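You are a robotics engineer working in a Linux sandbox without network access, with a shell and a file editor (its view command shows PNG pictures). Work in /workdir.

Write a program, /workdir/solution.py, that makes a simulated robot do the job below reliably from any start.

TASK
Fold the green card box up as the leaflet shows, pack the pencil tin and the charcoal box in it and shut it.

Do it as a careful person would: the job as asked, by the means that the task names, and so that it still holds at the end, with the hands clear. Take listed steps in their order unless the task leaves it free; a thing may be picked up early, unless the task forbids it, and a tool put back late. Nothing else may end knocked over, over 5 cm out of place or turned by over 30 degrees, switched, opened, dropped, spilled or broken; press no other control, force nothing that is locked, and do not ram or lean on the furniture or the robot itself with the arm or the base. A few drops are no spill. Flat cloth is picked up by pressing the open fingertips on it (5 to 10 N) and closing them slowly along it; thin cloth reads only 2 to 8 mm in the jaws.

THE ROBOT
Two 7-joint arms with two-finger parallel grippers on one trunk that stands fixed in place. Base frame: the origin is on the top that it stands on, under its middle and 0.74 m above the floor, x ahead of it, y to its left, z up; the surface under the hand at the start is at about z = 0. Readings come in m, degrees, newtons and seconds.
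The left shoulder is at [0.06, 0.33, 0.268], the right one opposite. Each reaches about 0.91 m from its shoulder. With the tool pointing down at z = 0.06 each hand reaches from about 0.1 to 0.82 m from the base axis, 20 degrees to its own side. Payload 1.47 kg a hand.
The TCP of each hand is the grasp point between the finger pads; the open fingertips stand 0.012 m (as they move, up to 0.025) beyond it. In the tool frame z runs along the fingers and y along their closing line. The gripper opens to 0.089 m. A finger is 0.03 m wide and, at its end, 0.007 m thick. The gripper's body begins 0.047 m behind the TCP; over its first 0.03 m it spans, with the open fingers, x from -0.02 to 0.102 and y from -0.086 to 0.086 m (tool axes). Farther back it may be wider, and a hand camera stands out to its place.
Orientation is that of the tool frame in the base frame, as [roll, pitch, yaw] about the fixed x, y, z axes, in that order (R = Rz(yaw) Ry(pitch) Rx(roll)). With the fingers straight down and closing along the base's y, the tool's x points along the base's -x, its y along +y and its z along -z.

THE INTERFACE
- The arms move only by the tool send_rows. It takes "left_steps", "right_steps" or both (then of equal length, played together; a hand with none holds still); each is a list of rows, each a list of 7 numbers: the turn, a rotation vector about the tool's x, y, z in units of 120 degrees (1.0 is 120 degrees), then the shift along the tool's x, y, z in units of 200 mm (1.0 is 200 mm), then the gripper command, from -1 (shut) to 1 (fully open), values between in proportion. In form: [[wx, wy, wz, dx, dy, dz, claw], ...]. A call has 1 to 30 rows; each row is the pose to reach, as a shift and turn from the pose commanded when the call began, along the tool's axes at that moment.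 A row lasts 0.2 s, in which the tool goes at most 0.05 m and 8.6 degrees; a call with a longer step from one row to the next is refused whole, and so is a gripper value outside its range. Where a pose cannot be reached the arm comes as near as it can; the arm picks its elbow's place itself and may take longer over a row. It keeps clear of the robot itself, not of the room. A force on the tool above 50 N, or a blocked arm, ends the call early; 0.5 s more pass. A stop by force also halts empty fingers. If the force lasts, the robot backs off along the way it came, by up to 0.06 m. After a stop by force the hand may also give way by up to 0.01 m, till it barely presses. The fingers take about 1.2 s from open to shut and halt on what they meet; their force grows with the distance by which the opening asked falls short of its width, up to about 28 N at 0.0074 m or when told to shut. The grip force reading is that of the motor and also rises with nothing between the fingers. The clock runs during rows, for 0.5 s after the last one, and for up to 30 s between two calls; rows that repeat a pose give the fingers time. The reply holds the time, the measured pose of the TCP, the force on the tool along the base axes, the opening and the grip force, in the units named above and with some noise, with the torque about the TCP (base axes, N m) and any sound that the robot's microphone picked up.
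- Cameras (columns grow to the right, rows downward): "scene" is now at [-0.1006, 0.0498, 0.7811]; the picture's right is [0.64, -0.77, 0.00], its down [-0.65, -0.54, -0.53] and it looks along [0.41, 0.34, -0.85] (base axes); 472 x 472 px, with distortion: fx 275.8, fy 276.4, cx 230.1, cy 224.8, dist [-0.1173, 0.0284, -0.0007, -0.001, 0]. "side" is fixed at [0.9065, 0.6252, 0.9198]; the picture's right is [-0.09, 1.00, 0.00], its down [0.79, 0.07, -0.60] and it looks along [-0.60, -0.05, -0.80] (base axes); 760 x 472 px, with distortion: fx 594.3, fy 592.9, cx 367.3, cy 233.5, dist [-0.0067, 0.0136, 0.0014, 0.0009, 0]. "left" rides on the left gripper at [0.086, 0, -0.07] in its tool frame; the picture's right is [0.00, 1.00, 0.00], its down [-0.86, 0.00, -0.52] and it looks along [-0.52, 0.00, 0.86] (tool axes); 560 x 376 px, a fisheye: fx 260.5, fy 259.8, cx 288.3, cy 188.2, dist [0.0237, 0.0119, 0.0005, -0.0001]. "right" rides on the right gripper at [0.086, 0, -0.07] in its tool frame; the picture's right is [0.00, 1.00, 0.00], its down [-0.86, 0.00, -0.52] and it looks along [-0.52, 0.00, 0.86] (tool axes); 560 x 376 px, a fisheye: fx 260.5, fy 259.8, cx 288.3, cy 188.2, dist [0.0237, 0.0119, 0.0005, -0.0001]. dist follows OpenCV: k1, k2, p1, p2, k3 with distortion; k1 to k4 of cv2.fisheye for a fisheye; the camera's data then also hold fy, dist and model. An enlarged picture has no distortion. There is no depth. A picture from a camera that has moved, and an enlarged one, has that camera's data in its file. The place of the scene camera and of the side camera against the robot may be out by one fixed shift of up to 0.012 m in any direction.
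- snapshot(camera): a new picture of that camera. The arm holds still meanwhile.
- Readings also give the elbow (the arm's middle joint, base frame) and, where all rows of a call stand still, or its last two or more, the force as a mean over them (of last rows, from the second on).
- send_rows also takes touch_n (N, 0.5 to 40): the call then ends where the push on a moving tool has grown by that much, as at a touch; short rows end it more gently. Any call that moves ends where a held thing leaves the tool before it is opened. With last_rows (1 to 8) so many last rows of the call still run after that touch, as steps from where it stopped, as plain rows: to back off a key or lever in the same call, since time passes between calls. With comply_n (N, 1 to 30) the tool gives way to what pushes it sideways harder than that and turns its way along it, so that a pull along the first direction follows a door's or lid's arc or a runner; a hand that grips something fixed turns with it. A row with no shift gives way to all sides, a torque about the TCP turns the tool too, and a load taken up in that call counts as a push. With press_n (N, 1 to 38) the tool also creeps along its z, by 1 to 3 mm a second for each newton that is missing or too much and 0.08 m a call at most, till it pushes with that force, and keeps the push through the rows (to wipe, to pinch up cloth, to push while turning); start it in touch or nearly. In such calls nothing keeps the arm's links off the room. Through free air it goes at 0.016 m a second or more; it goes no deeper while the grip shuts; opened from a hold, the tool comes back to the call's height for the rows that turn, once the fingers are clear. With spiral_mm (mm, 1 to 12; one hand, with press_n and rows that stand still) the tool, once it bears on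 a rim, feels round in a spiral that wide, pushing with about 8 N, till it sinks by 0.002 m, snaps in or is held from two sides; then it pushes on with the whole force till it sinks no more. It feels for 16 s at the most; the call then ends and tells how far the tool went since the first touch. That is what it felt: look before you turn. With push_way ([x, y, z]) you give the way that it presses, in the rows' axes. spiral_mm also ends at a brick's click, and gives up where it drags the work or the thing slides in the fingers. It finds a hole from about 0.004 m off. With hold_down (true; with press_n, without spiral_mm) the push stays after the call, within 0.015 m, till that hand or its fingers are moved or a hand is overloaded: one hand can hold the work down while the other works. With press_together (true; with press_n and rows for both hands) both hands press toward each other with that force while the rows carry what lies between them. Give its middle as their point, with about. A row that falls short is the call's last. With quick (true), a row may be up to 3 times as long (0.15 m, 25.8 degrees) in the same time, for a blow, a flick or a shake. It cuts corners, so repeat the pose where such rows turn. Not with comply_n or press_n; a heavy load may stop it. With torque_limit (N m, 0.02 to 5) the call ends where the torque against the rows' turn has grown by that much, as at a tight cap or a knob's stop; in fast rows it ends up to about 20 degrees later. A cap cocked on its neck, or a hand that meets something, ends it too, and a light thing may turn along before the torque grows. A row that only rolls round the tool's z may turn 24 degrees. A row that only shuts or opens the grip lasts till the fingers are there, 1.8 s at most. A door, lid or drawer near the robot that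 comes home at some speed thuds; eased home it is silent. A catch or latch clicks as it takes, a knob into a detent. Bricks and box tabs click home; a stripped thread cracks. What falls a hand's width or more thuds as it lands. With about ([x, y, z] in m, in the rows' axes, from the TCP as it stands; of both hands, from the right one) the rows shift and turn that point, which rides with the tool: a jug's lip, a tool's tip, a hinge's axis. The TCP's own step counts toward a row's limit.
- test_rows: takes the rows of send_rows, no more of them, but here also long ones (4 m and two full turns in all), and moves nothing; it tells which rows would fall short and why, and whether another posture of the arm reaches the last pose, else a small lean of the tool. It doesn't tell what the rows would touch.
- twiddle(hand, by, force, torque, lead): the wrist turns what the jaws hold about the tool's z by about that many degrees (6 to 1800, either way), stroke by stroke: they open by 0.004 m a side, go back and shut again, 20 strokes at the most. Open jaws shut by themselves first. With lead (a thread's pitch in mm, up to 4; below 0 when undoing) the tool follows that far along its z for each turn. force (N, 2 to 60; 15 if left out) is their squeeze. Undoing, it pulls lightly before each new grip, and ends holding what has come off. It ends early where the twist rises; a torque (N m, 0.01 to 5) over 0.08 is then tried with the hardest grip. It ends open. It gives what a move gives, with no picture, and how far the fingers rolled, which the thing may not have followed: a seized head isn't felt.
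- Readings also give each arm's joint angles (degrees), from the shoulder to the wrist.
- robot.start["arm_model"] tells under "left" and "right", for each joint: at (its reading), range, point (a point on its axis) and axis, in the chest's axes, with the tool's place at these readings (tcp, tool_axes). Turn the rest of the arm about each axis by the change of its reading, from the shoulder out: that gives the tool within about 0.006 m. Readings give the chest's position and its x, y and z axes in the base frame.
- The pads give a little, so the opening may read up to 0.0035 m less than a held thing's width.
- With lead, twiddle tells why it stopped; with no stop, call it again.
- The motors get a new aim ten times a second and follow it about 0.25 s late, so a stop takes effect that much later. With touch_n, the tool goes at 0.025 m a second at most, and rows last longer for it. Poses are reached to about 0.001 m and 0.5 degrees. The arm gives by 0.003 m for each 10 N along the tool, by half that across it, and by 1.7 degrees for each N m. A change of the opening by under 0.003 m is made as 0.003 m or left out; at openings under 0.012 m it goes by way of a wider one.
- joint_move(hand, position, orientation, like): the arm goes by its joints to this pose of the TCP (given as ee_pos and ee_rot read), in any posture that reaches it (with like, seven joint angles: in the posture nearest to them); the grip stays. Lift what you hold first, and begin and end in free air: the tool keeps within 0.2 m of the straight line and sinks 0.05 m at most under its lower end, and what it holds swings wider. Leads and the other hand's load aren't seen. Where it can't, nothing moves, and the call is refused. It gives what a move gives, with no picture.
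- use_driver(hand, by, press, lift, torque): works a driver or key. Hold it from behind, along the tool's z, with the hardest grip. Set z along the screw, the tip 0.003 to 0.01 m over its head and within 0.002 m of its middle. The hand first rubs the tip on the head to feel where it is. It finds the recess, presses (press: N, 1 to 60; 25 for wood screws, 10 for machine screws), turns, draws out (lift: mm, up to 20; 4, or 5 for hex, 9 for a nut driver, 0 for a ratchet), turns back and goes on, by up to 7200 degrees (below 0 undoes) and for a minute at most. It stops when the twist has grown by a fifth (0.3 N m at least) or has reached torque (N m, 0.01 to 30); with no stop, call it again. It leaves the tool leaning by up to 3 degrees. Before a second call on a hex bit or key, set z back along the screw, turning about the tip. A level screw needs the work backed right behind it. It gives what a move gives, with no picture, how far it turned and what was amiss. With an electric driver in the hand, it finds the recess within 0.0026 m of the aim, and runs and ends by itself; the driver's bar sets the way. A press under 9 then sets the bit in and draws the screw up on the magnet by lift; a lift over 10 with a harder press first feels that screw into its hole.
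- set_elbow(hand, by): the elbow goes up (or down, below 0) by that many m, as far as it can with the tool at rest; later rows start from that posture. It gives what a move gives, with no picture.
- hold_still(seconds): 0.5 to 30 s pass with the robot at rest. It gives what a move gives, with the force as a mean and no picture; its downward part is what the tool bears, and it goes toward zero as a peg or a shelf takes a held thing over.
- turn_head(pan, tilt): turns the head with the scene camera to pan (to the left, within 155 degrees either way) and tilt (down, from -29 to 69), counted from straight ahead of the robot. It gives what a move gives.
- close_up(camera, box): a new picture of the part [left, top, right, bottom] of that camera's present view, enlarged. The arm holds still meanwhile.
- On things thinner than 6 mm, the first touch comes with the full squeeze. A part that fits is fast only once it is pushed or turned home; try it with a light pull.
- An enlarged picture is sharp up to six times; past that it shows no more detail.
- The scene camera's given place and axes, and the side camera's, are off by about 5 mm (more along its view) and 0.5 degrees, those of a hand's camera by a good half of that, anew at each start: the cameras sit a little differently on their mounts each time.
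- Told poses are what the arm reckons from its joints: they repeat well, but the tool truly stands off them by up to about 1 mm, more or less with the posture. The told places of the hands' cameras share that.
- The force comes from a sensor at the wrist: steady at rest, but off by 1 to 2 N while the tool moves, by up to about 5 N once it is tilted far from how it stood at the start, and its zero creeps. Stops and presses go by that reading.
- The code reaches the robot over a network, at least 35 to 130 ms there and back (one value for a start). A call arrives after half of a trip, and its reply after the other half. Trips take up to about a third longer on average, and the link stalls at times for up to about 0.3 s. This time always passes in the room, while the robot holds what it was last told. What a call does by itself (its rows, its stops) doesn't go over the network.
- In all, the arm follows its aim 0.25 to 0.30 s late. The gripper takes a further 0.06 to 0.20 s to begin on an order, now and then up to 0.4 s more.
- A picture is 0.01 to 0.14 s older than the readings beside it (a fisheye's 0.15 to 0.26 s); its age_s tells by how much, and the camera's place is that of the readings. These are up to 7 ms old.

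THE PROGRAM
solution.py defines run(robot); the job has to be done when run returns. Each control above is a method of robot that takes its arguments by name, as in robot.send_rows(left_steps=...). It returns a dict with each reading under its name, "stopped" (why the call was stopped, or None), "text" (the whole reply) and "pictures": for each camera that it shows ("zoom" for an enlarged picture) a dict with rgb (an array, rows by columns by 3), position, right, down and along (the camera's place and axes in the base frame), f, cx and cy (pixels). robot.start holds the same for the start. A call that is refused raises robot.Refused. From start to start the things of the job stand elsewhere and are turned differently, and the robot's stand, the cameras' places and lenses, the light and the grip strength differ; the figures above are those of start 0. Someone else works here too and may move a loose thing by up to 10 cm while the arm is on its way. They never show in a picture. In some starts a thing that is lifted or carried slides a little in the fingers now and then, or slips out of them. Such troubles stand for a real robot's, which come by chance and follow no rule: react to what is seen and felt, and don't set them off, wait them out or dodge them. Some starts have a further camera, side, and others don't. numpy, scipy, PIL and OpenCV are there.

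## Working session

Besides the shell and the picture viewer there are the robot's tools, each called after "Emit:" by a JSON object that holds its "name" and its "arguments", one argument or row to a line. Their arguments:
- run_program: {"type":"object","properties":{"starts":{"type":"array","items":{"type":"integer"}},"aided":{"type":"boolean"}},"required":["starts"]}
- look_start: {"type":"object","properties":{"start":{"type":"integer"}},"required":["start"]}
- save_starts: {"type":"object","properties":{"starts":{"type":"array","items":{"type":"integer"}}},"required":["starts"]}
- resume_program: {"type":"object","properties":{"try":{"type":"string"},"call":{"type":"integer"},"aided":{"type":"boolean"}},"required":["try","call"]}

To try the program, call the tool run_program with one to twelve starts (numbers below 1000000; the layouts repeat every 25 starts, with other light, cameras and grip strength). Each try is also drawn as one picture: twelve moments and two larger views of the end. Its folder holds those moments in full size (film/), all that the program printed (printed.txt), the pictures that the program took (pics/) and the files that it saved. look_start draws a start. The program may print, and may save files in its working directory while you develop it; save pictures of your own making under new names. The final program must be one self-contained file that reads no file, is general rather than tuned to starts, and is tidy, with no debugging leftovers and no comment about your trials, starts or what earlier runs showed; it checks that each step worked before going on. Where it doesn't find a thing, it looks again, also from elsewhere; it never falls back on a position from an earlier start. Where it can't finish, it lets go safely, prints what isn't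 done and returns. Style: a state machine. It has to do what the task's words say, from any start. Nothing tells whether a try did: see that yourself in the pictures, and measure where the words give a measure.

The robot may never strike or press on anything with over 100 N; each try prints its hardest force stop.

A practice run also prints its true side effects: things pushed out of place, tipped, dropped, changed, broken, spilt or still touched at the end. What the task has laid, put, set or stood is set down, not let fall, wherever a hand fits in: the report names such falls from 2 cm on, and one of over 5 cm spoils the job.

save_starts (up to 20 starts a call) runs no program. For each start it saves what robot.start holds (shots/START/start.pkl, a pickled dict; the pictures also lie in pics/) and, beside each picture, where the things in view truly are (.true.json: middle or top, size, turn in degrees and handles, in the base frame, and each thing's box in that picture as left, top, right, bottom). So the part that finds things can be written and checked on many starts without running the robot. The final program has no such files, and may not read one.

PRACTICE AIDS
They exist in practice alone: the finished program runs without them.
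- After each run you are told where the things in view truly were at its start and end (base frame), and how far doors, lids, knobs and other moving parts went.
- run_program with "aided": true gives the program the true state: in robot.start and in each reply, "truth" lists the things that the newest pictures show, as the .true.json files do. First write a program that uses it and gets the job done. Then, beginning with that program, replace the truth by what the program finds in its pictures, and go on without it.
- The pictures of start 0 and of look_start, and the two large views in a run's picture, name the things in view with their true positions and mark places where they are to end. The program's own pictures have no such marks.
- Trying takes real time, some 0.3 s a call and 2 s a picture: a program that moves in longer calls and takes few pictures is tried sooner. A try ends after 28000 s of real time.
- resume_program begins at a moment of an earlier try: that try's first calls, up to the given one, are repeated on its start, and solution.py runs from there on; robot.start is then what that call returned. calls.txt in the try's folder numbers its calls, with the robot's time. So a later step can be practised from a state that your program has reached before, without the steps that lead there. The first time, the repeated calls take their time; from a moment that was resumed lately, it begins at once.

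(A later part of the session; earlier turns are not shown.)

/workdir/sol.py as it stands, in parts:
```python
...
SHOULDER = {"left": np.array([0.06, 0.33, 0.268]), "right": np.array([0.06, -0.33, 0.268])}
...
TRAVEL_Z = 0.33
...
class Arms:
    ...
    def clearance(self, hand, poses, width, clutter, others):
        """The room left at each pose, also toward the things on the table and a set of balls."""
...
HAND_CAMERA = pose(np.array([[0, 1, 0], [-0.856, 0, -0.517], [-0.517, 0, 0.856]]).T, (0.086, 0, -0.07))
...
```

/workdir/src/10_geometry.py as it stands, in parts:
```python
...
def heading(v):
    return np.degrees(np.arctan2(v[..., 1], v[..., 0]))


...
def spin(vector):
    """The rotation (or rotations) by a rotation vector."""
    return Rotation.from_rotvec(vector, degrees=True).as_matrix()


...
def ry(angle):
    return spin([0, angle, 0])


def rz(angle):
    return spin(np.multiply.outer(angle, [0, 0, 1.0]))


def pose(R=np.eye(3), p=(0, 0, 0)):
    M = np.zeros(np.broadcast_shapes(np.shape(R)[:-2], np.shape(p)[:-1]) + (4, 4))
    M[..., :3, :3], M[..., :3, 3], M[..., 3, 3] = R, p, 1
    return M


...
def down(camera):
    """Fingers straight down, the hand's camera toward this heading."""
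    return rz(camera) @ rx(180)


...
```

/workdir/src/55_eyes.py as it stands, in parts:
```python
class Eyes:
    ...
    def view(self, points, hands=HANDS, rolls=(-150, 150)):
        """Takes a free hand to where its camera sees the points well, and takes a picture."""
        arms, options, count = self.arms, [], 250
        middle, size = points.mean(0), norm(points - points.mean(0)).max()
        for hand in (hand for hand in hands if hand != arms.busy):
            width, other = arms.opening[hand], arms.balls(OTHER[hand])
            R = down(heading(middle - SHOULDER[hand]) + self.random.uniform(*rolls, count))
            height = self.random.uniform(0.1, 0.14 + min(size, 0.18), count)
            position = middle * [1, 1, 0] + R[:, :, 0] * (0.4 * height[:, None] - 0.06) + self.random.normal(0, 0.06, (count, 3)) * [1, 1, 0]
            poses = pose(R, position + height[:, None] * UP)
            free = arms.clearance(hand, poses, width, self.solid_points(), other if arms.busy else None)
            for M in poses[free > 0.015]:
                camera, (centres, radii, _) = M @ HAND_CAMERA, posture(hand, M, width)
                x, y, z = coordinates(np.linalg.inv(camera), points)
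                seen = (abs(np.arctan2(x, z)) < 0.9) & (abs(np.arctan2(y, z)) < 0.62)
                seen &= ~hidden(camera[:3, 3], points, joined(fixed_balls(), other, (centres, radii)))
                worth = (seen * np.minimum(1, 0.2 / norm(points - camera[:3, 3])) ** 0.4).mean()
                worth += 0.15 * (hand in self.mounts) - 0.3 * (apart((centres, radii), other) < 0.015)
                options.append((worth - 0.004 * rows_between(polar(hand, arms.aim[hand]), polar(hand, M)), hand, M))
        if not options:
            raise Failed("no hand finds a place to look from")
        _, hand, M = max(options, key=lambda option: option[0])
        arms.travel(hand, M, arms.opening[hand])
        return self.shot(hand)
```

```bash
cd /workdir && cat src/60_skills.py
```

```text
# ---------------------------------------------------------------------------------- handiwork

HOLD_FORCE, DRAG_FORCE = 26, 8
FOLDS = {"side": (148, 8, 4.5), "wing": (157, 8, 4.5), "flap": (112, 1, 16)}    # over-fold to, seconds there, hand's tilt


class Hands:
    """What the hands do to the box and to the loose things."""

    def __init__(self, arms, eyes):
        self.arms, self.eyes = arms, eyes
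        self.holding, self.push_way = None, None
        self.follows = 0.65

    def box(self):
        return self.eyes.box()

    # -- holding the card down

    def hold(self, station):
        hand, R, point = station.hands[STEADY], station.turns[0], station.stage.needs[0].points[0]
        if self.holding == (hand, R.tolist(), point.tolist()):
            return False
        self.release()
        arms, B = self.arms, self.box()

        def at(z):
            return B @ tip(R, (*point[:2], z), x=-0.015)

        arms.travel(hand, at(0.09), 0, [at(0.004)])
        if arms.move(hand, at(0.012), step=0.005, touch_n=6):
            raise Failed("something is in the holding hand's way")
        arms.move(hand, at(0.004), step=0.003)
        fingers = at(0)[:3, 2]
        self.push_way = unit(-UP - 0.35 * unit(fingers * [1, 1, 0]))
        arms.busy, self.holding = hand, (hand, R.tolist(), point.tolist())
        arms.move(hand, pause=10, press_n=HOLD_FORCE, hold_down=True, push_way=(at(0)[:3, :3].T @ self.push_way).tolist())
        if arms.force(hand)[2] < HOLD_FORCE / 2:
            raise Failed("the holding hand doesn't bear on the card")
        self.eyes.tie(hand)
        return True

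    def release(self):
        """Tells whether a hand was holding the card down."""
        if not self.holding:
            return False
        arms, hand, self.holding = self.arms, self.holding[0], None
        self.eyes.tie(None)
        arms.busy, arms.aim[hand] = None, arms.pose(hand)
        eased = pose(p=-0.018 * self.push_way) @ arms.aim[hand]
        arms.move(hand, eased, shift(z=0.08) @ eased, step=0.02)
        arms.arrive(hand, 0.003)
        return True

    # -- folding

    def land(self, hand, at, then):
        """Sets the fingertips on the table and tells at what height they met it; at(z) is the pose for a height."""
        arms = self.arms
        arms.travel(hand, *at(0.085), then)
        if arms.move(hand, at(0.025), at(0.007), step=0.005, touch_n=5):
            raise Failed("the fingers came down on something")
        arms.arrive(hand)
        arms.move(hand, at(-0.004), step=0.003, touch_n=1.5)
        height = arms.aim[hand][2, 3] - at(0)[0][2, 3]
        if height > 0.0026:
            raise Failed("the fingers came down on the card")
        return height

    def fold(self, station):
        """Lifts a panel by its edge, folds it well past upright so that the crease takes a set, and lets it spring back."""
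        arms, hand, name, need = self.arms, station.hands[WORKING], station.name, station.stage.needs[1]
        goal, seconds, last_tilt = FOLDS[name.split()[-1]]
        crease, outline = PANELS[name][1:]
        first, last = apply(np.linalg.inv(crease), need.points[:2])
        length, crease = apply(np.linalg.inv(crease), outline)[:, 0].max(), crease @ shift(y=first[1])
        R, slide, width = crease[:3, :3].T @ station.turns[1], last[1] - first[1], need.width
        finger, radius = np.sign(R[0, 1]), (length + CARD) * sin(39) + 0.001

        def at(u, z, v=0.0, tilt=4.5):
            return self.box() @ crease @ tip(ry(tilt) @ R, (u, v, z), width, finger), width

        def lifting(angle):
            return at(length * cos(angle) - 0.0015 * sin(angle) - 0.011, table + (length + CARD) * sin(angle))

        def over(angle):
            return at(radius * cos(angle) + 0.0015 * sin(angle), table + 0.0015 + radius * sin(angle) - 0.0015 * cos(angle),
                      np.interp(angle, [85, 115], [0, slide]), last_tilt)

        def folded():
            u, _, z = apply(np.linalg.inv(self.box() @ crease) @ arms.pose(hand), [tip_offset(arms.width(hand), finger)])[0]
            return np.degrees(np.arctan2(z - table - 0.0015, u) + np.arcsin(0.0015 / np.hypot(u, z)))

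        table = self.land(hand, lambda z: at(length + 0.012, z), self.box() @ station.poses[1])
        if self.eyes.angles[name] < 45:
            for top in (30, 39, 39, 39, 39):
                arms.move(hand, at(length + 0.002, table), at(length - 0.0055, table), *map(lifting, np.linspace(0, top, 9)), pause=3)
                if top > 35 and 2 < arms.force(hand) @ (self.box() @ crease)[:3, 0] < 9:
                    break
                arms.move(hand, at(length + 0.008, table + length * sin(top)), at(length + 0.008, table + 0.0005), pause=1)
            else:
                raise Failed(f"the {name} doesn't come up")
        else:
            arms.move(hand, at(length + 0.008, table + radius))
        arms.move(hand, at(0.002, table + radius, tilt=last_tilt), step=0.005, turn=3, pause=1)
        angle = goal
        arms.move(hand, *map(over, np.linspace(90, angle, 9)[1:]), step=0.02, pause=1)
        while folded() < goal - 1 and angle < goal + 20:
            angle += min(8, 1.2 * (goal - folded()))
            arms.move(hand, over(angle), pause=2)
        arms.wait(seconds)
        arms.move(hand, *map(over, np.arange(angle - 15, 114, -15)),
                  *[at(u, z, slide, last_tilt) for u, z in ((0, radius), (0.012, radius), (0.025, 0.085))], step=0.02)

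    def ear(self, station):
        """Sweeps an ear round its upright crease with the shut fingers, then sets its side wall upright again."""
        arms, hand, R, B = self.arms, station.hands[WORKING], station.turns[1], self.box()
        s, end = np.sign(station.stage.needs[1].points[0, :2])

        def at(angle, off=0.0015, z=0.01):
            along, outward = np.array([-s * sin(angle), end * cos(angle), 0]), np.array([s * cos(angle), end * sin(angle), 0])
            corner = np.clip(4 * R.T @ outward, -1, 1) * [0.015, 0.012, 0]
            return B @ tip(R, np.array([s * 0.0865, end * 0.0782, z]) + 0.042 * along + off * outward + R @ corner)

        def beside(x, z):
            return B @ tip(R, (s * (x + (0.015 if abs(R[0, 0]) > 0.5 else 0.012)), end * 0.05, z))

        start = np.clip(self.eyes.angles[station.name], 0, 60)
        arms.travel(hand, at(start, 0.022, 0.075), 0, B @ station.poses[1])
        if arms.move(hand, at(start, 0.022), step=0.005, touch_n=5):
            raise Failed("the fingers came down on something")
        arms.move(hand, *map(at, np.linspace(start, 90, 8)), *map(at, np.linspace(90, 152, 7)[1:]))
        arms.wait(5)
        arms.move(hand, *map(at, np.linspace(152, 70, 5)[1:]), at(70, z=0.075), beside(0.11, 0.075), beside(0.11, 0.035))
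        arms.move(hand, beside(0.085, 0.035), step=0.01, pause=1)
        arms.move(hand, beside(0.11, 0.035), beside(0.11, 0.085), step=0.02)

    def front_wall(self, station):
        """Stands the front wall up, rolls its top and the inner wall over the ears, and presses the tabs into their slots."""
        arms, hand, crease = self.arms, station.hands[WORKING], PANELS["front wall"][1]
        R, length = crease[:3, :3].T @ station.turns[1], 0.1025
        outer = np.sign(R[0, 1])

        def at(u, z, tilt=6.5, width=0.04, finger=outer):
            return self.box() @ crease @ tip(ry(tilt) @ R, (u, 0, z), width, finger), width

        def arc(hinge, radius, angles):
            return [at(hinge + radius * cos(a) - 0.0015 * sin(a), table + (radius + 0.002) * sin(a)) for a in angles]

        def top(angle, depth=0.0):
            return at(-0.002 - 0.021 * sin(angle) + (0.002 - depth) * cos(angle),
                      0.0507 + 0.021 * cos(angle) + (0.002 - depth) * sin(angle), 2)

        def inner(u, z, tilt=0.0, width=0.028):
            return at(u, z, tilt, width, -outer)

        def rolling(angle):
            u, z = -0.0066 - 0.041 * cos(angle) - 0.0005 * sin(angle), 0.0515 - 0.041 * sin(angle) + 0.0005 * cos(angle)
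            across = np.array([0.002 - u, z - np.interp(angle, [10, 68], [0.025, 0.0135])])
            return inner(u, z, heading(across), norm(across))

        if self.eyes.angles["front wall"] < 25:
            table = self.land(hand, lambda z: at(length + 0.012, z), self.box() @ station.poses[1])
            for _ in range(3):
                enter = [at(u, table) for u in (length + 0.002, length - 0.0055, length - 0.011)]
                arms.move(hand, *enter, *arc(0.0525, 0.039, np.linspace(0, 48, 11)), pause=1)
                arms.move(hand, at(length + 0.008, table + 0.029), at(length + 0.008, table + 0.0005), pause=1)
                arms.move(hand, *enter, *arc(0, length - 0.013, np.r_[0, np.linspace(0, 45, 12)]), pause=3)
                if 1 < arms.force(hand) @ (self.box() @ crease)[:3, 0] < 8:
                    break
                arms.move(hand, at(length + 0.008, 0.065), at(length + 0.008, table + 0.0005), pause=1)
            else:
                raise Failed("the front wall doesn't come up")
            arms.move(hand, at(0.03, 0.07), at(0, 0.071), step=0.01, pause=1)
            arms.move(hand, *[top(a, 0.007) for a in np.linspace(0, 75, 13)[1:]])
            arms.wait(8)
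            arms.move(hand, *map(top, (60, 30, 0)), at(0.04, 0.085), at(0.08, 0.085), inner(0.055, 0.085, 38, 0.054), pause=1)
        else:
            arms.travel(hand, *inner(0.08, 0.1, 38, 0.054), self.box() @ station.poses[1])
            arms.move(hand, inner(0.055, 0.085, 38, 0.054))
        path = ((0.02, 0.084), (-0.005, 0.082), (-0.027, 0.074), (-0.042, 0.06))
        arms.move(hand, *[inner(u, z, 38, 0.054) for u, z in path], step=0.008, pause=1)
        arms.move(hand, *map(rolling, (10, 25, 40, 55)), step=0.004, turn=4, pause=1)
        arms.move(hand, inner(-0.022, 0.012), inner(-0.0235, 0.0048), step=0.004, pause=1)
        arms.move(hand, inner(-0.006, 0.0075, width=0), pause=3)
        pinched = arms.width(hand)
        arms.move(hand, inner(-0.018, 0.007, width=0.032), pause=1)
        arms.move(hand, inner(-0.018, 0.085, width=0.032), step=0.02)
        if pinched > 0.0125:
            raise Failed("the inner wall doesn't come home")
        arms.move(hand, inner(-0.008, 0.075, width=0), inner(-0.008, 0.06, width=0), pause=1)
        arms.move(hand, inner(-0.008, 0.05, width=0), step=0.003, touch_n=2)
        arms.move(hand, pause=20, press_n=15)
        arms.lift(hand, 0.11)

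    def back_wall(self, station):
        """One hand tips the tray, the other reaches under the lid and carries it up and over to set the back wall's crease."""
        arms, (steady, hand), B = self.arms, station.hands, self.box()
        grip = tip(station.turns[0], (0, FRONT_WALL_Y, 0.03))

        def at(y, z):
            return B @ tip(station.turns[1], (0, y, z))

        self.take_wall(steady, grip, B @ station.poses[0])
        B = self.box()
        arms.travel(hand, at(0.36, 0.1), 0, B @ station.poses[1])
        arms.move(steady, B @ shift(z=0.002) @ about(rx(12), (0, -0.083, 0)) @ grip, turn=3)
        arms.move(hand, at(0.36, 0.015), at(0.268, 0.015), step=0.025, pause=1)
        arms.move(steady, B @ grip, turn=3, pause=1)
        path = ((0.268, 0.03), (0.262, 0.055), (0.245, 0.085), (0.22, 0.11), (0.19, 0.13), (0.165, 0.135),
                (0.16, 0.1), (0.145, 0.06), (0.135, 0.03), (0.115, 0.033), (0.1, 0.038), (0.085, 0.04))
        arms.move(hand, *[at(y, z) for y, z in path], step=0.01)
        arms.wait(8)
        arms.move(hand, at(0.13, 0.04), at(0.18, 0.06), at(0.22, 0.08), at(0.26, 0.12), step=0.02)
        self.leave_wall(steady)

    def lid(self, station):
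        """One hand swings the lid over and down; the other backs the box, then tucks the flap in behind the front wall."""
        arms, (steady, hand), B = self.arms, station.hands, self.box()

        def face(y, z, tilt):
            return B @ tip(leaning(90, tilt, 180), (0, y, z), x=-0.015)

        def on_lid(wall, lid, along):
            way, out = np.array([0, cos(wall + lid), sin(wall + lid)]), np.array([0, sin(wall + lid), -cos(wall + lid)])
            hinge = np.array([0, 0.0815 + 0.0494 * cos(wall), 0.0015 + 0.0494 * sin(wall)])
            return B @ tip(station.turns[1], hinge + along * way + 0.008 * out)

        def swing(*path):
            steps = [q for a, b in zip(path, path[1:]) for q in np.linspace(a, b, 5)[1:]]
            arms.move(hand, *[on_lid(*q) for q in steps], step=0.02, pause=1)

        arms.travel(steady, face(-0.12, 0.11, 25), 0, B @ station.poses[0])
        if arms.move(steady, face(-0.11, 0.04, 25), step=0.005, touch_n=5):
            raise Failed("the fingers came down on something")
        arms.move(steady, face(-0.084, 0.04, 25), step=0.01)
        arms.busy = steady
        wall, lid = self.eyes.angles["back wall"], self.eyes.angles["lid"]
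        arms.travel(hand, B @ shift(y=0.03) @ np.linalg.inv(B) @ on_lid(wall - 3, lid - 7, 0.085), 0, B @ station.poses[1])
        swing((wall - 3, lid - 7, 0.085), (max(wall, 60), max(lid, 22), 0.08), (max(wall, 78), max(lid, 22), 0.075),
              (90, max(lid, 22), 0.07), (90, max(lid, 40), 0.064), (90, 55, 0.06), (90, 65, 0.058), (90, 73, 0.058))
        arms.move(steady, face(-0.1, 0.04, 25), face(-0.1, 0.058, 10), step=0.01)
        arms.move(steady, face(-0.068, 0.058, 10), step=0.003, pause=1)
        swing((90, 73, 0.058), (90, 78, 0.059), (90, 83, 0.06), (90, 88, 0.061), (90, 92, 0.062))
        arms.move(steady, face(-0.11, 0.06, 10), step=0.01)
        swing((90, 92, 0.062), (90, 97, 0.064), (90, 102, 0.066))
        arms.wait(3)
        arms.lift(hand, 0.15, step=0.01)
        arms.lift(steady, 0.13)
        arms.busy = None

    # -- moving the box

    def take_wall(self, hand, grip, then):
        arms, M = self.arms, self.box() @ grip
        arms.travel(hand, shift(z=0.06) @ M, 0.035, then)
        if arms.move(hand, M, step=0.005, touch_n=4):
            raise Failed("the fingers came down on the wall")
        arms.busy = hand
        if not 0.0005 < arms.grip(hand, 0) < 0.013:
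            raise Failed("the fingers don't hold the wall")
        self.eyes.tie(hand)

    def leave_wall(self, hand):
        self.eyes.tie(None)
        self.arms.busy = None
        self.arms.grip(hand, 0.035)
        self.arms.lift(hand, 0.12)

    def slide(self, route):
        """Takes the box by a wall and slides it along the route, as far as one grip reaches."""
        def reached(choice):
            free = self.arms.room.fit(choice[0], flat(route) @ choice[1], 0.035)[2]
            count = np.argmin(np.r_[free > 0, False])
            return count, min(free[:count].min(initial=1), ENOUGH), choice[0] in self.eyes.mounts

        hand, grip = max(itertools.product(HANDS, wall_grips(self.eyes.angles)), key=reached)
        route = route[:reached((hand, grip))[0]]
        if len(route) < 2:
            raise Failed("no grip takes the box along its way")
        card = apply(flat(route[::2]), card_points(self.eyes.angles, 0.05)).reshape(-1, 3)
        if apart(self.arms.balls(OTHER[hand]), (card, 0.0)) < 0.03:
            self.arms.give_way(OTHER[hand], (card, 0.0))
        self.take_wall(hand, grip, flat(route) @ grip)
        self.arms.move(hand, *flat(route[1:]) @ grip, step=0.015, turn=4, pause=1)
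        self.leave_wall(hand)
        self.eyes.place = route[-1]

    def drag(self, route):
        """Draws the flat blank some way along the route with the open fingertips; it follows them only in part."""
        arms, B = self.arms, self.box()
        wanted = (route[norm(route[:, :2] - route[0, :2]) < 0.08][-1] - route[0]) * [1, 1, 0]
        stroke = wanted / self.follows
        spots = apply(B, [(x, y, CARD) for x, y in ((0, 0), (0.04, 0), (-0.04, 0), (0, -0.06), (0, 0.08), (0, -0.11), (0, 0.2))])
        spots = spots[arms.room.on_table(spots) > 0.05] - (stroke - wanted) / 2
        strokes = np.array([[tip(down(camera), spot + s * stroke, 0.06) for s in (0, 0.5, 1)]
                            for spot in spots for camera in range(0, 360, 30)])
        free = np.array([arms.room.fit(hand, strokes, 0.06)[2].min(-1) for hand in HANDS])
        which, best = np.unravel_index(np.argmax(np.minimum(free, AMPLE)), free.shape)
        if free.max() <= 0:
            raise Failed("no hand can draw the blank along its way")
        hand, start = HANDS[which], strokes[best, 0]
        arms.travel(hand, shift(z=0.05) @ start, 0.06, strokes[best])
        arms.move(hand, shift(z=0.012) @ start, step=0.02)
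        arms.move(hand, shift(z=-0.004) @ start, step=0.004, touch_n=2)
        arms.move(hand, pause=8, press_n=DRAG_FORCE)
        arms.move(hand, pose(p=stroke) @ arms.aim[hand], step=0.005, pause=1, press_n=DRAG_FORCE)
        arms.lift(hand, 0.08)
        self.eyes.place = route[0] + wanted
        self.eyes.look_at_box()
        if norm(stroke) > 0.03:
            self.follows = np.clip(dot(self.eyes.place - route[0], stroke) / dot(stroke, stroke), 0.5, 0.9)

    # -- the loose things

    def pick(self, name, hand, grasps):
        """Takes the thing up by one of these grasps (poses in its own frame) and tells by which."""
        arms, width = self.arms, ITEMS[name][1]
        self.eyes.look_at_item(name, hand)
        free = self.grasp_room(name, hand, grasps, self.eyes.items[name][None])[0]
        if free.max() <= 0:
            raise Failed(f"the {hand} hand can't get at the {name}")
        grasp = grasps[np.argmax(np.minimum(free, ENOUGH))]
        M = flat(self.eyes.items[name]) @ grasp
        arms.travel(hand, shift(z=0.06) @ M, width + 0.028, [M])
        if arms.move(hand, M, step=0.005, touch_n=4):
            raise Failed(f"the fingers came down on the {name}")
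        if not -0.005 < arms.grip(hand, 0) - width < 0.003:
            raise Failed(f"the fingers don't hold the {name}")
        arms.loaded = hand
        self.eyes.forget(name)
        arms.move(hand, shift(z=0.04) @ M, step=0.015)
        return grasp

    def grasp_room(self, name, hand, grasps, places):
        """For each place of the thing and each grasp, the room that the hand has."""
        poses = flat(places)[:, None] @ grasps
        centres, radii, free = self.arms.room.fit(hand, poses, ITEMS[name][1] + 0.028)
        return np.minimum(free, apart((centres, radii), (self.eyes.solid_points(without=name), 0.0)))

    def put(self, name, hand, M, height):
        """Carries the thing to that height above the pose, sets it down there and lets go."""
        arms, width = self.arms, ITEMS[name][1]
        arms.travel(hand, shift(z=height) @ M, 0, [M])
        if arms.width(hand) < width - 0.006:
            raise Failed(f"the {name} is no longer in the fingers")
        arms.move(hand, shift(z=-0.006) @ M, step=0.004, touch_n=3)
        if arms.aim[hand][2, 3] - M[2, 3] > 0.014:
            raise Failed(f"the {name} came down on something")
        arms.loaded = None
        arms.grip(hand, width + 0.01)
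        arms.move(hand, shift(z=height + 0.01) @ arms.aim[hand], step=0.015)


def item_grasps(name, tilts):
    """Grasps across the thing's width, in its own frame, the plainest first."""
    return np.array([tip(ry(tilt) @ down(camera), (x, 0, 0.003 + 0.015 * sin(abs(tilt))), ITEMS[name][1])
                     for tilt in tilts for x in (0, 0.02, -0.02) for camera in (0, 180)])
```

```bash
cd /workdir && cat dev.py fake.py p_test.py offl.py build.sh solution.py; cat geo.py | head -40
```

```text
"""development wrapper: logging, aided eyes, pickles for resuming"""
import sys,os,pickle,time,inspect,traceback
sys.path.insert(0,'/workdir')
import numpy as np, sol
from sol import *
from geo import boxpose
np.set_printoptions(precision=3,suppress=True,linewidth=250)
TH={}; N=[0]; JOB=[None]; T0=time.time()
NAME={'lid flap':'flap','right lid wing':'right wing','left lid wing':'left wing'}
def note(r):
    for t in r.get('truth') or []: TH[t['name'].replace('green card box ','')]=t
def true_angles(): return {NAME.get(n,n):t['now'] for n,t in TH.items() if 'now' in t}
def true_place():
    c,a=boxpose(TH); y=TH['green card box']['yaw']; a=np.degrees(a)
    return np.array([*c,y+np.clip(wrap(a-y),-.5,.5)])
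def pl(t): return np.array([*t['centre'][:2],t['yaw']])
ab=lambda n:''.join(w[0] for w in n.split()).upper()
last={}
def changed():
    out=[]
    for n,v in sorted(true_angles().items()):
        if abs(v-last.get(n,0))>0.9: out.append(f'{ab(n)}={v:.0f}'); last[n]=v
    return ' '.join(out)
def st(p): return f"({p[0]*1000:.0f},{p[1]*1000:.0f},{p[2]:.1f})"
_call=Arms.call
def call(self,control,**k):
    r=_call(self,control,**k); N[0]+=1; note(r)
    fr=[f for f in inspect.stack(0) if f.filename.endswith('sol.py')]
    who=[f for f in fr if f.function not in('call','move','wait','grip','lift','follow','arrive','shot')]
    tag='<'.join(f.function for f in who[:2])+f':{who[0].lineno}' if who else ''
    h=[x for x in HANDS if x+'_steps' in k]; s=f"  {N[0]} t={self.reading['time']:.0f} {control[:4]} {tag}"
    if h: LAST[0]=h[0]
    h=LAST[0]; j=JOB[0]
    if j and j.eyes.place is not None and control in('send_rows','hold_still'):
        Bi=np.linalg.inv(j.eyes.box()); M=self.pose(h); w=self.width(h); t=apply(Bi@M,[tip_offset(w)])[0]*1000
        el=norm(posture(h,M,w)[0][2]-self.reading[h+'_elbow'])*1000
        s+=f" {h[0]} tip={np.round(t,1)} F={np.round(Bi[:3,:3]@self.force(h),1)} w={w*1000:.1f}"+(f" el={el:.0f}" if el>40 else '')
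        if self.busy and self.busy!=h: s+=f" O={np.round(Bi[:3,:3]@self.force(self.busy)).astype(int)}"
    if TH: s+=' '+changed()
    for kk in r:
        if 'out of reach' in kk or kk=='heard': s+=f' !!{kk[:30]} {str(r[kk])[:30]}'
    if r.get('stopped') and 'as much as' not in r['stopped']: s+=' STOP '+r['stopped'][11:90]
    print(s); return r
LAST=['left']
Arms.call=call
def keep(shot,kind,eyes,**extra):
    pickle.dump(dict(picture=shot.picture,balls=shot.balls,hand=shot.hand,truth=dict(TH),kind=kind,place=place_of(eyes.box()) if eyes.place is not None else None,angles=dict(eyes.angles),reading={k:v for k,v in eyes.arms.reading.items() if k not in('pictures','text','truth')},**extra),open(f'shot_{N[0]:03d}.pkl','wb'))
class TrueEyes(Eyes):
    def survey(self):
        from offl import nominal_room
        c=TH['green card box']['centre']; s=1 if (c[1]<0 or c[0]<0.1) else 0
        self.arms.room=nominal_room(s,TH,None); self.place=true_place(); self.items={n:pl(TH[n]) for n in ITEMS}
        keep(self.shot('scene'),'scene',self)
        pts=apply(self.box(),card_points(self.angles,0.05)); h=HANDS
        for rolls in((-100,-50),(-25,25),(50,100)):
            shot=self.view(pts,h,rolls); h=[shot.hand]; keep(shot,'calib',self)
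        self.mounts[shot.hand]=1; self.place=true_place()
    def look_at_box(self,result={}):
        shot=self.view(apply(self.box(),card_points({**self.angles,**result},0.05))); keep(shot,'box',self,result=result)
        hand=self.tied[0] if self.tied else None
        self.tied=None; self.place=true_place(); self.tie(hand); self.angles.update(true_angles())
        for n in self.loose(): self.items[n]=pl(TH[n])
    def look_at_item(self,name,hand):
        shot=self.view(apply(flat(self.items[name]),rim(rectangle(*ITEMS[name]),0.02)[0]),[hand]); keep(shot,'item',self,name=name)
        self.items[name]=pl(TH[name])
    def check_packed(self,name,place):
        shot=self.view(apply(flat(place),rim(rectangle(*ITEMS[name]),0.02)[0])); keep(shot,'packed',self,name=name)
        print('PACKED',name,st(place_of(np.linalg.inv(flat(true_place()))@flat(pl(TH[name])))),TH[name]['centre'][2],TH[name]['tilt'])
        self.place=true_place()
def dump(job,state):
    a=job.arms; keepers=(a.robot,a.reading); a.robot=None; a.reading={k:v for k,v in a.reading.items() if k!='pictures'}
    pickle.dump((job,state.__name__,N[0],dict(TH)),open(f'job_{N[0]:03d}.pkl','wb')); a.robot,a.reading=keepers
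def main(robot,eyes=None,resume=None,until=None,tries=None,hook=None):
    note(robot.start)
    if eyes: sol.Eyes=eyes
    if resume:
        job,name,N[0],th=pickle.load(open(resume,'rb')); TH.update({**th,**TH}); job.arms.robot=robot; state=getattr(job,name)
    else: job=Job(robot); state=job.survey
    JOB[0]=job
    if hook: state=hook(job) or state
    while state:
        name=state.__name__; S=job.station
        if name=='choose': dump(job,state)
        elif S and name in('crease','pack','shift_box','clear'):
            print(f"# {N[0]} t={job.arms.reading['time']:.0f} {name} {job.obstacle or ''} [{S.name}] v{[x.needs[0].points[0].tolist() for x in STAGES[S.name]].index(S.stage.needs[0].points[0].tolist())} by {S.hands[1]} room={S.room*1000:.0f} at {st(place_of(job.eyes.box()))}"+(f" -> {st(S.place)}" if len(S.route)>1 else ''))
        if until and until in job.done: break
        try:
            t=time.process_time(); state=state()
            if name=='check': print('# OK',S.name,{ab(n):round(job.eyes.angles[n]) for n in S.stage.result})
        except Failed as f:
            print(f'# TROUBLE at {N[0]} in {name}:',f); job.failures+=1
            state=job.recover if job.failures<(tries or TRIES) else job.finish if job.failures==(tries or TRIES) else None
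        except Exception:
            print('# CRASH',traceback.format_exc()[-900:]); break
    print('# END missing',sum(job.remaining(),[]),f"t={job.arms.reading['time']:.0f} calls={N[0]} wall={time.time()-T0:.0f}")
def quiet(robot,**k):
    """full log to a file, only the headlines to the report"""
    import io,contextlib
    with open('log.txt','w',buffering=1) as f, contextlib.redirect_stdout(f): main(robot,**k)
    L=[l.strip() for l in open('log.txt') if l.startswith(('# TROUBLE','# END','# CRASH'))]
    print('\n'.join(L[-5:]))
"""kinematic stand-in for the robot, to catch plain bugs"""
import sys,pickle,os; sys.path.insert(0,'/workdir')
import dev; from dev import *; from geo import truth
class Fake:
    class Refused(Exception): pass
    def __init__(s,n):
        s.start=pickle.load(open(f'shots/{n}/start.pkl','rb')); s.start['truth']=list(truth(n).values()); s.r={k:v for k,v in s.start.items() if k not in('pictures','truth')}
        s.M={h:pose(Rotation.from_euler('xyz',s.r[h+'_ee_rot'],degrees=True).as_matrix(),s.r[h+'_ee_pos']) for h in HANDS}
    def hold_still(s,seconds): return dict(s.r)
    def snapshot(s,camera): return dict(s.r,pictures=s.start['pictures'])
    def send_rows(s,**k):
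        for h in HANDS:
            if h+'_steps' in k:
                R=np.array(k[h+'_steps']); P=[s.M[h]]+[s.M[h]@pose(spin(r[:3]*120),r[3:6]*.2) for r in R]
                for a,b in zip(P,P[1:]): assert gap(a,b)[0]<.05 and gap(a,b)[1]<8.6,gap(a,b)
                M=s.M[h]=P[-1]; w=(R[-1,6]+1)*.0445; s.r['time']+=.2*len(R)+.6
                who=[f.function for f in inspect.stack(0)]
                if w<.001 and 'take_wall' in who: w=.003
                if w<.001 and ('pick' in who or 'put' in who): w=.04
                F=[0,0,26] if 'press_n' in k else [0,0,0]
                if 'fold' in who or 'front_wall' in who: F=s.M[h][:3,1]*5*np.sign(dot(s.M[h][:3,1],M[:3,3]-apply(JOB[0].eyes.box(),[(0,.235*('wing' in JOB[0].station.name),0)])[0]))
                s.r.update({h+'_ee_pos':M[:3,3],h+'_ee_rot':Rotation.from_matrix(M[:3,:3]).as_euler('xyz',degrees=True),h+'_gripper_width':w,h+'_elbow':posture(h,M,w)[0][2],h+'_ft_force':F})
        return dict(s.r)
class E(TrueEyes):
    def look_at_box(self,result={}):
        self.view(apply(self.box(),card_points({**self.angles,**result},0.05))); self.angles.update(result)
    def look_at_item(self,name,hand): self.view(apply(flat(self.items[name]),rim(rectangle(*ITEMS[name]),0.02)[0]),[hand])
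    def check_packed(self,n,p): pass
r=Fake(int(sys.argv[1])); os.makedirs('/tmp/fk',exist_ok=True); os.chdir('/tmp/fk'); dev.main(r,eyes=E,tries=2)
from offl import *
G=[['right side','left side'],['right back ear','left back ear'],['right front ear','left front ear'],['front wall'],['right wing','left wing'],['flap'],['back wall'],['pencil tin'],['charcoal box'],['lid']]
for s in [int(a) for a in sys.argv[1:]] or ALL:
    room,th=world(s); t0=time.time(); p=pl(th['green card box']); ang={n:0 for n in PANELS}
    items={n:pl(th[n]) for n in ITEMS}; f=(lambda p:f"({p[0]*100:.0f},{p[1]*100:.0f},{p[2]:.0f})") if s in(1,4,5) else st
    line=f'{s} {f(p)}'; n=0
    try:
      for k,grp in enumerate(G):
        names=list(grp); items.pop(names[0],0)
        while names:
            S=find_station(room,ang,items,p,names,sum(G[k+1:],[])); names.remove(S.name)
            if len(S.route)>1: line+=' >'+f(S.place); n+=1
            line+=' '+''.join(w[0] for w in S.name.split()).upper()+S.hands[1][0]+"'"*STAGES[S.name].index(S.stage)+(f'{S.room*1000:.0f}' if S.room<0.02 else '')
            for m in list(items):
                if near_items(S.card,{m:items[m]},S.route).min()<0.015: line+='!'+m[0]; items.pop(m)
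            p=S.place; ang.update(S.stage.result)
    except Failed as e: line+=' FAILED '+str(e)
    print(line,f'n={n} {time.time()-t0:.0f}s',flush=True)
import sys,glob,time,pickle; sys.path.insert(0,'/workdir')
from sol import *
from geo import truth
np.set_printoptions(precision=3,suppress=True,linewidth=200)
ALL=sorted(int(p.split('/')[-2]) for p in glob.glob('/workdir/shots/*/start.pkl'))
def pl(t): return np.array([*t['centre'][:2],t['yaw']])
def nominal_table(s):
    if s%25 in(1,4,5): return flat((-0.12,0,-90))
    return flat((0.06,0.33,-135))@shift(0,-0.088)
def nominal_room(s,th,st):
    tb=nominal_table(s); L=flat(pl(th['leaflet']))
    P=[apply(L,rectangle(.42,.193)),apply(flat(pl(th['green card box'])),rectangle(.27,.37))]
    P+=[apply(flat(pl(th[n])),rectangle(*ITEMS[n][:2])) for n in ITEMS]+[SHOULDER[h]+rectangle(.12,.12) for h in HANDS]
    x,y,_=coordinates(np.linalg.inv(tb),np.vstack(P))
    return Room(tb,(x.min(),x.max()),max(y.max(),0.75),L)
def world(s):
    th=truth(s); return nominal_room(s,th,None),th
def st(p): d=p[:2]-[0.06,0.33]; return f"(s{(d[0]+d[1])*70.7:.0f} t{(d[0]-d[1])*70.7:.0f} {p[2]:.0f})"
#!/bin/bash
cat /workdir/src/*.py > /workdir/sol.py
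import sys; sys.path.insert(0,'/workdir')
import dev
def run(robot): dev.quiet(robot,eyes=dev.TrueEyes,tries=2)
import json,glob,pickle,numpy as np
def truth(s):
    th={}
    for f in glob.glob(f'shots/{s}/pics/*.true.json'):
        for t in json.load(open(f))['things']: th[t['name'].replace('green card box ','')]=t
    return th
def boxpose(th):
    a=np.radians(th['green card box']['yaw'])
    # refine yaw from pivots
    ps=[('right side','left side',0),('right front ear','left front ear',0),('right back ear','left back ear',0),('back wall','inner wall',np.pi/2)]
    v=0
    for p,q,o in ps:
        if p in th and q in th:
            for k in ('pivot','centre'):
                d=np.array(th[p][k][:2])-th[q][k][:2]
                v=v+complex(*d)*np.exp(-1j*o)
    if v!=0: a=np.angle(v)
    return np.array(th['green card box']['centre'][:2]),a
if __name__=='__main__':
    acc={}
    for s in sorted(int(p.split('/')[1]) for p in glob.glob('shots/*/start.pkl')):
        th=truth(s); c,a=boxpose(th)
        R=np.array([[np.cos(a),np.sin(a)],[-np.sin(a),np.cos(a)]])
        for n,t in th.items():
            if 'moves' in t or n=='inside':
                for k in ('centre','pivot','top'):
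                    if k in t: acc.setdefault((n,k),[]).append(R@(np.array(t[k][:2])-c))
                if 'handles' in t: acc.setdefault((n,'handle'),[]).append(R@(np.array(t['handles'][0][:2])-c))
                if 'axis' in t: acc.setdefault((n,'axis'),[]).append(R@(np.array(t['axis'][:2]))/1000)
    for k in sorted(acc): print(k,len(acc[k]),np.round(np.mean(acc[k],0)*1000,1),np.round(np.std(acc[k],0)*1000,1))
```

View /workdir/start0/pics/000_scene.png

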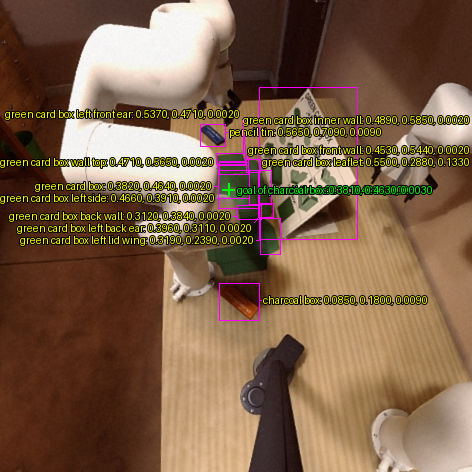

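```bash
cd /workdir && cat lib.py | head -80; cat mont.py; cat maps.py | head -40
```

```text
import numpy as np, cv2, time
from scipy.spatial.transform import Rotation as Rot, Slerp
np.set_printoptions(precision=4,suppress=True,linewidth=200)
def Rx(d): return Rot.from_euler('x',d,degrees=True).as_matrix()
def Ry(d): return Rot.from_euler('y',d,degrees=True).as_matrix()
def Rz(d): return Rot.from_euler('z',d,degrees=True).as_matrix()
def Rax(ax,d): 
    ax=np.array(ax,float); return Rot.from_rotvec(ax/np.linalg.norm(ax)*np.radians(d)).as_matrix()
def T(R=None,p=(0,0,0)):
    M=np.eye(4)
    if R is not None: M[:3,:3]=R
    M[:3,3]=p; return M
def about(ax,d,pt):
    return T(p=pt)@T(Rax(ax,d))@T(p=-np.array(pt,float))
def down(cam_dir):
    """fingers down, the tool's x (camera side) toward heading cam_dir (deg)"""
    return Rz(cam_dir)@Rx(180)
def project(pic,P):
    P=np.asarray(P,float); d=P-np.array(pic['position'])
    x=d@np.array(pic['right']);y=d@np.array(pic['down']);z=d@np.array(pic['along'])
    k=pic.get('dist'); fy=pic.get('fy',pic['f'])
    if pic.get('model')=='fisheye':
        r=np.hypot(x,y)+1e-12; th=np.arctan2(r,z); t2=th*th
        s=th*(1+t2*(k[0]+t2*(k[1]+t2*(k[2]+t2*k[3]))))/r
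        u,v=x*s,y*s; ok=th<1.25
    else:
        ok=z>0.01; z=np.maximum(z,0.01); u,v=x/z,y/z
        if k is not None:
            r2=u*u+v*v; ok&=r2<2; s=1+r2*(k[0]+r2*(k[1]+r2*k[4]))
            u,v=u*s+2*k[2]*u*v+k[3]*(r2+2*u*u),v*s+k[2]*(r2+2*v*v)+2*k[3]*u*v
    return np.where(ok[...,None],np.stack([pic['f']*u+pic['cx'],fy*v+pic['cy']],-1),-1e4)
def ortho(pic,M,xr,yr,res,z=0.003):
    xs=np.arange(xr[0],xr[1],res); ys=np.arange(yr[1],yr[0],-res)
    X,Y=np.meshgrid(xs,ys); P=np.stack([X,Y,np.full_like(X,z)],-1)@M[:3,:3].T+M[:3,3]
    uv=project(pic,P).astype(np.float32)
    return cv2.remap(np.ascontiguousarray(pic['rgb']),uv[...,0],uv[...,1],cv2.INTER_LINEAR)
def loadpic(path):
    import json
    from PIL import Image
    p=json.load(open(path.replace('.png','.json'))); p['rgb']=np.array(Image.open(path).convert('RGB')); return p
def save(name,rgb): cv2.imwrite(name,np.ascontiguousarray(rgb[...,::-1]))
def interp(A,B,s):
    rv=Rot.from_matrix(A[:3,:3].T@B[:3,:3]).as_rotvec()
    return T(A[:3,:3]@Rot.from_rotvec(rv*s).as_matrix(),A[:3,3]+(B[:3,3]-A[:3,3])*s)
def gap(A,B):
    return np.linalg.norm(A[:3,3]-B[:3,3]),np.degrees(Rot.from_matrix(A[:3,:3].T@B[:3,:3]).magnitude())
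def claw(w): return float(np.clip(w/0.089*2-1,-1,1))
class Bot:
    def __init__(s,robot):
        s.r=robot; s.last=robot.start; s.n=0; s.th={}
        s.cmd={h:s.meas(h) for h in('left','right')}
        s.w={h:s.last[h+'_gripper_width'] for h in('left','right')}
        s.note(s.last)
    def note(s,r):
        for t in r.get('truth') or []: s.th[t['name'].replace('green card box ','')]=t
    def meas(s,h): return T(Rot.from_euler('xyz',s.last[h+'_ee_rot'],degrees=True).as_matrix(),s.last[h+'_ee_pos'])
    def call(s,name,**k):
        r=getattr(s.r,name)(**k); s.n+=1; s.note(r)
        for kk,v in r.items():
            if not kk.startswith(('left_','right_','chest','head ','stopped')) and 'joints allow' not in kk and name!='close_up' and kk not in ('stopped','text','time','truth','pictures','taken','stops so far'): print('   !!',s.n,name,kk,str(v)[:150])
        for m in ():
            if m in r.get('text',''): i=r['text'].index(m); print('   !!',s.n,r['text'][max(0,i-40):i+60].replace('\n',' ')); break
        if 'left_ee_pos' in r: s.last=r
        return r
    def rows(s,h,poses,ws):
        C=s.cmd[h]; out=[]
        for P,w in zip(poses,ws):
            rv=Rot.from_matrix(C[:3,:3].T@P[:3,:3]).as_rotvec(degrees=True)/120
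            d=C[:3,:3].T@(P[:3,3]-C[:3,3])/0.2
            out.append([float(v) for v in (*rv,*d)]+[claw(w)])
        return out
    def play(s,tracks,**k):
        """tracks: hand -> list of (pose,width), one per row"""
        n=len(next(iter(tracks.values()))); i=0; r=None
        while i<n:
            j=min(n,i+30)
            while True:
                a={h+'_steps':s.rows(h,[p for p,w in t[i:j]],[w for p,w in t[i:j]]) for h,t in tracks.items()}
                if max(np.abs(np.array(v)[:,:6]).max() for v in a.values())<=1 or j==i+1: break
                j-=1
import sys
from PIL import Image, ImageDraw
def mont(files,out,cols,w=None,labels=None):
    ims=[Image.open(f).convert('RGB') if isinstance(f,str) else f for f in files]
    if w: ims=[im.resize((w,int(im.height*w/im.width)),Image.LANCZOS) for im in ims]
    W=max(i.width for i in ims);H=max(i.height for i in ims)
    rows=(len(ims)+cols-1)//cols
    M=Image.new('RGB',(W*cols,H*rows))
    d=ImageDraw.Draw(M)
    for k,im in enumerate(ims):
        M.paste(im,((k%cols)*W,(k//cols)*H))
        l=labels[k] if labels else (files[k][-28:] if isinstance(files[k],str) else '')
        d.text(((k%cols)*W+3,(k//cols)*H+3),l,fill=(255,255,0))
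    M.save(out)
if __name__=='__main__':
    mont(sys.argv[4:],sys.argv[1],int(sys.argv[2]),int(sys.argv[3]) or None)
import pickle,json,sys
from lib import *
from geo import truth
half=[(0,-184),(31,-184),(31,-187),(64,-187),(64,-184),(80.5,-184),(83,-137),(88,-131),(88,-81),(90.5,-81),(90.5,-137),(123.5,-137),(134,-118),(136,-78),(136,78),(134,117.5),(123.5,135),(90.5,135),(86,131),(83,136),(105,146),(118,162),(123.5,180),(123.5,260),(110,275),(83,277),(77,284),(65,324),(0,324)]
OUT=np.array(half+[(-x,y) for x,y in half[::-1]])/1000
def draw(s):
    st=pickle.load(open(f'shots/{s}/start.pkl','rb')); th=truth(s)
    res=0.004; xr=(-0.35,0.95); yr=(-0.7,1.0)
    im=ortho(st['pictures']['side'],np.eye(4),xr,yr,res,0); im2=ortho(st['pictures']['scene'],np.eye(4),xr,yr,res,0)
    m=im.sum(-1)==0; im[m]=im2[m]; im=im.copy()
    px=lambda P:np.int32(np.stack([(P[:,0]-xr[0])/res,(yr[1]-P[:,1])/res],1))
    for n,t in th.items():
        R=Rz(t.get('yaw',0))[:2,:2]; c=np.array(t.get('centre',[0,0])[:2])
        if n=='green card box': cv2.polylines(im,[px(OUT@R.T+c)],True,(0,255,0),1)
        elif any(k in n for k in('tin','charcoal','leaflet')):
            a,b_=t['size'][:2]; cv2.polylines(im,[px(np.array([[a,b_],[a,-b_],[-a,-b_],[-a,b_]])/2@R.T+c)],True,(255,255,0) if 'leaf' in n else (0,200,255),1)
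    for c,r in(((0.06,0.33),0.063),((0.06,-0.33),0.063),((-0.02,0),0.05),((0.06,0.33),0.71),((0.06,-0.33),0.71)):
        cv2.circle(im,tuple(int(v) for v in px(np.array([c]))[0]),int(r/res),(255,0,255),1)
    cv2.putText(im,str(s),(5,20),0,0.7,(255,255,255),2)
    return im
if __name__=='__main__':
    ims=[draw(int(s)) for s in sys.argv[1:]]
    save('/tmp/a.png',np.vstack([np.hstack(ims[i:i+4]) for i in range(0,len(ims),4)]))
```

```bash
cd /workdir && python3 - <<'E'
import re
p='src/55_eyes.py'; s=open(p).read()
a=s.index("            R = down(heading(middle - SHOULDER[hand]) + self.random"); b=s.index("            free = arms.clearance(hand, poses")
s=s[:a]+'''            lean = np.maximum(0, self.random.uniform(-40, 50, count))
            R = rz(heading(middle - SHOULDER[hand])) @ ry(-lean) @ down(self.random.uniform(*rolls, count))
            aims = middle + self.random.normal(0, 0.05, (count, 3)) * [1, 1, 0]
            distance = self.random.uniform(0.18, 0.3 + size, (count, 1))
            poses = pose(R, aims - distance * (R @ HAND_CAMERA[:3, 2]) - R @ HAND_CAMERA[:3, 3])
            poses = poses[(poses[:, 2, 3] > 0.09) & (poses[:, 2, 3] < TRAVEL_Z)]
'''+s[b:]
s=s.replace("arms, options, count = self.arms, [], 250","arms, options, count = self.arms, [], 400")
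open(p,'w').write(s)
p='src/10_geometry.py'; s=open(p).read()
s=s.replace("return spin([0, angle, 0])","return spin(np.multiply.outer(angle, [0, 1.0, 0]))")
open(p,'w').write(s)
E
./build.sh; export OMP_NUM_THREADS=1 OPENBLAS_NUM_THREADS=1; time python3 fake.py 6 > /tmp/f6.txt 2>&1; grep '^#' /tmp/f6.txt | cut -c1-170; tail -3 /tmp/f6.txt | cut -c1-200
```

```text
# 9 t=14 crease  [right side] v0 by left room=22 at (297,447,127.1)
# OK right side {'RS': 87}
# 32 t=61 clear pencil tin [left side] v0 by left room=24 at (297,447,127.1) -> (377,507,134.6)
# 45 t=89 shift_box  [left side] v0 by left room=24 at (297,447,127.1) -> (397,467,127.1)
# 55 t=110 crease  [left side] v0 by left room=24 at (397,467,127.1)
# OK left side {'LS': 87}
# 73 t=148 crease  [left back ear] v0 by left room=23 at (397,467,127.1)
# OK left back ear {'LBE': 86}
# 89 t=180 crease  [right back ear] v0 by left room=22 at (397,467,127.1)
# OK right back ear {'RBE': 86}
# 99 t=200 crease  [right front ear] v0 by left room=24 at (397,467,127.1)
# OK right front ear {'RFE': 86}
# 116 t=234 crease  [left front ear] v0 by left room=24 at (397,467,127.1)
# OK left front ear {'LFE': 86}
# 125 t=251 crease  [front wall] v0 by left room=16 at (397,467,127.1)
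# OK front wall {'FW': 90, 'WT': 86, 'IW': 93, 'RS': 89, 'RFE': 89, 'LS': 89, 'LFE': 89}
# 148 t=300 crease  [left wing] v1 by right room=20 at (397,467,127.1)
# OK left wing {'LW': 92}
# 176 t=367 shift_box  [right wing] v0 by left room=24 at (397,467,127.1) -> (537,487,132.4)
# 186 t=390 crease  [right wing] v0 by left room=24 at (537,487,132.4)
# OK right wing {'RW': 92}
# 204 t=431 crease  [flap] v0 by right room=24 at (537,487,132.4)
# OK flap {'F': 58}
# 224 t=475 crease  [back wall] v0 by right room=14 at (537,487,132.4)
# 227 t=481 crease  [back wall] v0 by right room=14 at (537,487,132.4)
# OK back wall {'BW': 45, 'L': 17}
# 245 t=525 pack  [pencil tin] v0 by left room=24 at (537,487,132.4)
# 260 t=562 pack  [charcoal box] v0 by left room=24 at (537,487,132.4)
# 271 t=584 pack  [charcoal box] v0 by left room=24 at (537,487,132.4)
# 286 t=621 shift_box  [lid] v0 by right room=24 at (537,487,132.4) -> (477,427,132.4)
# 294 t=635 crease  [lid] v0 by right room=24 at (477,427,132.4)
# OK lid {'BW': 89, 'L': 93, 'F': 87}
# END missing [] t=678 calls=313 wall=23
  312 t=677 send let_go<finish:1370 l tip=[-24.3 -21.2 153.2] F=[0. 0. 0.] w=0.0 
  313 t=678 send let_go<finish:1370 r tip=[ -0.   15.3 132.6] F=[0. 0. 0.] w=0.0 
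# END missing [] t=678 calls=313 wall=23
real	0m23.563s
user	0m19.816s
sys	0m2.791s
```

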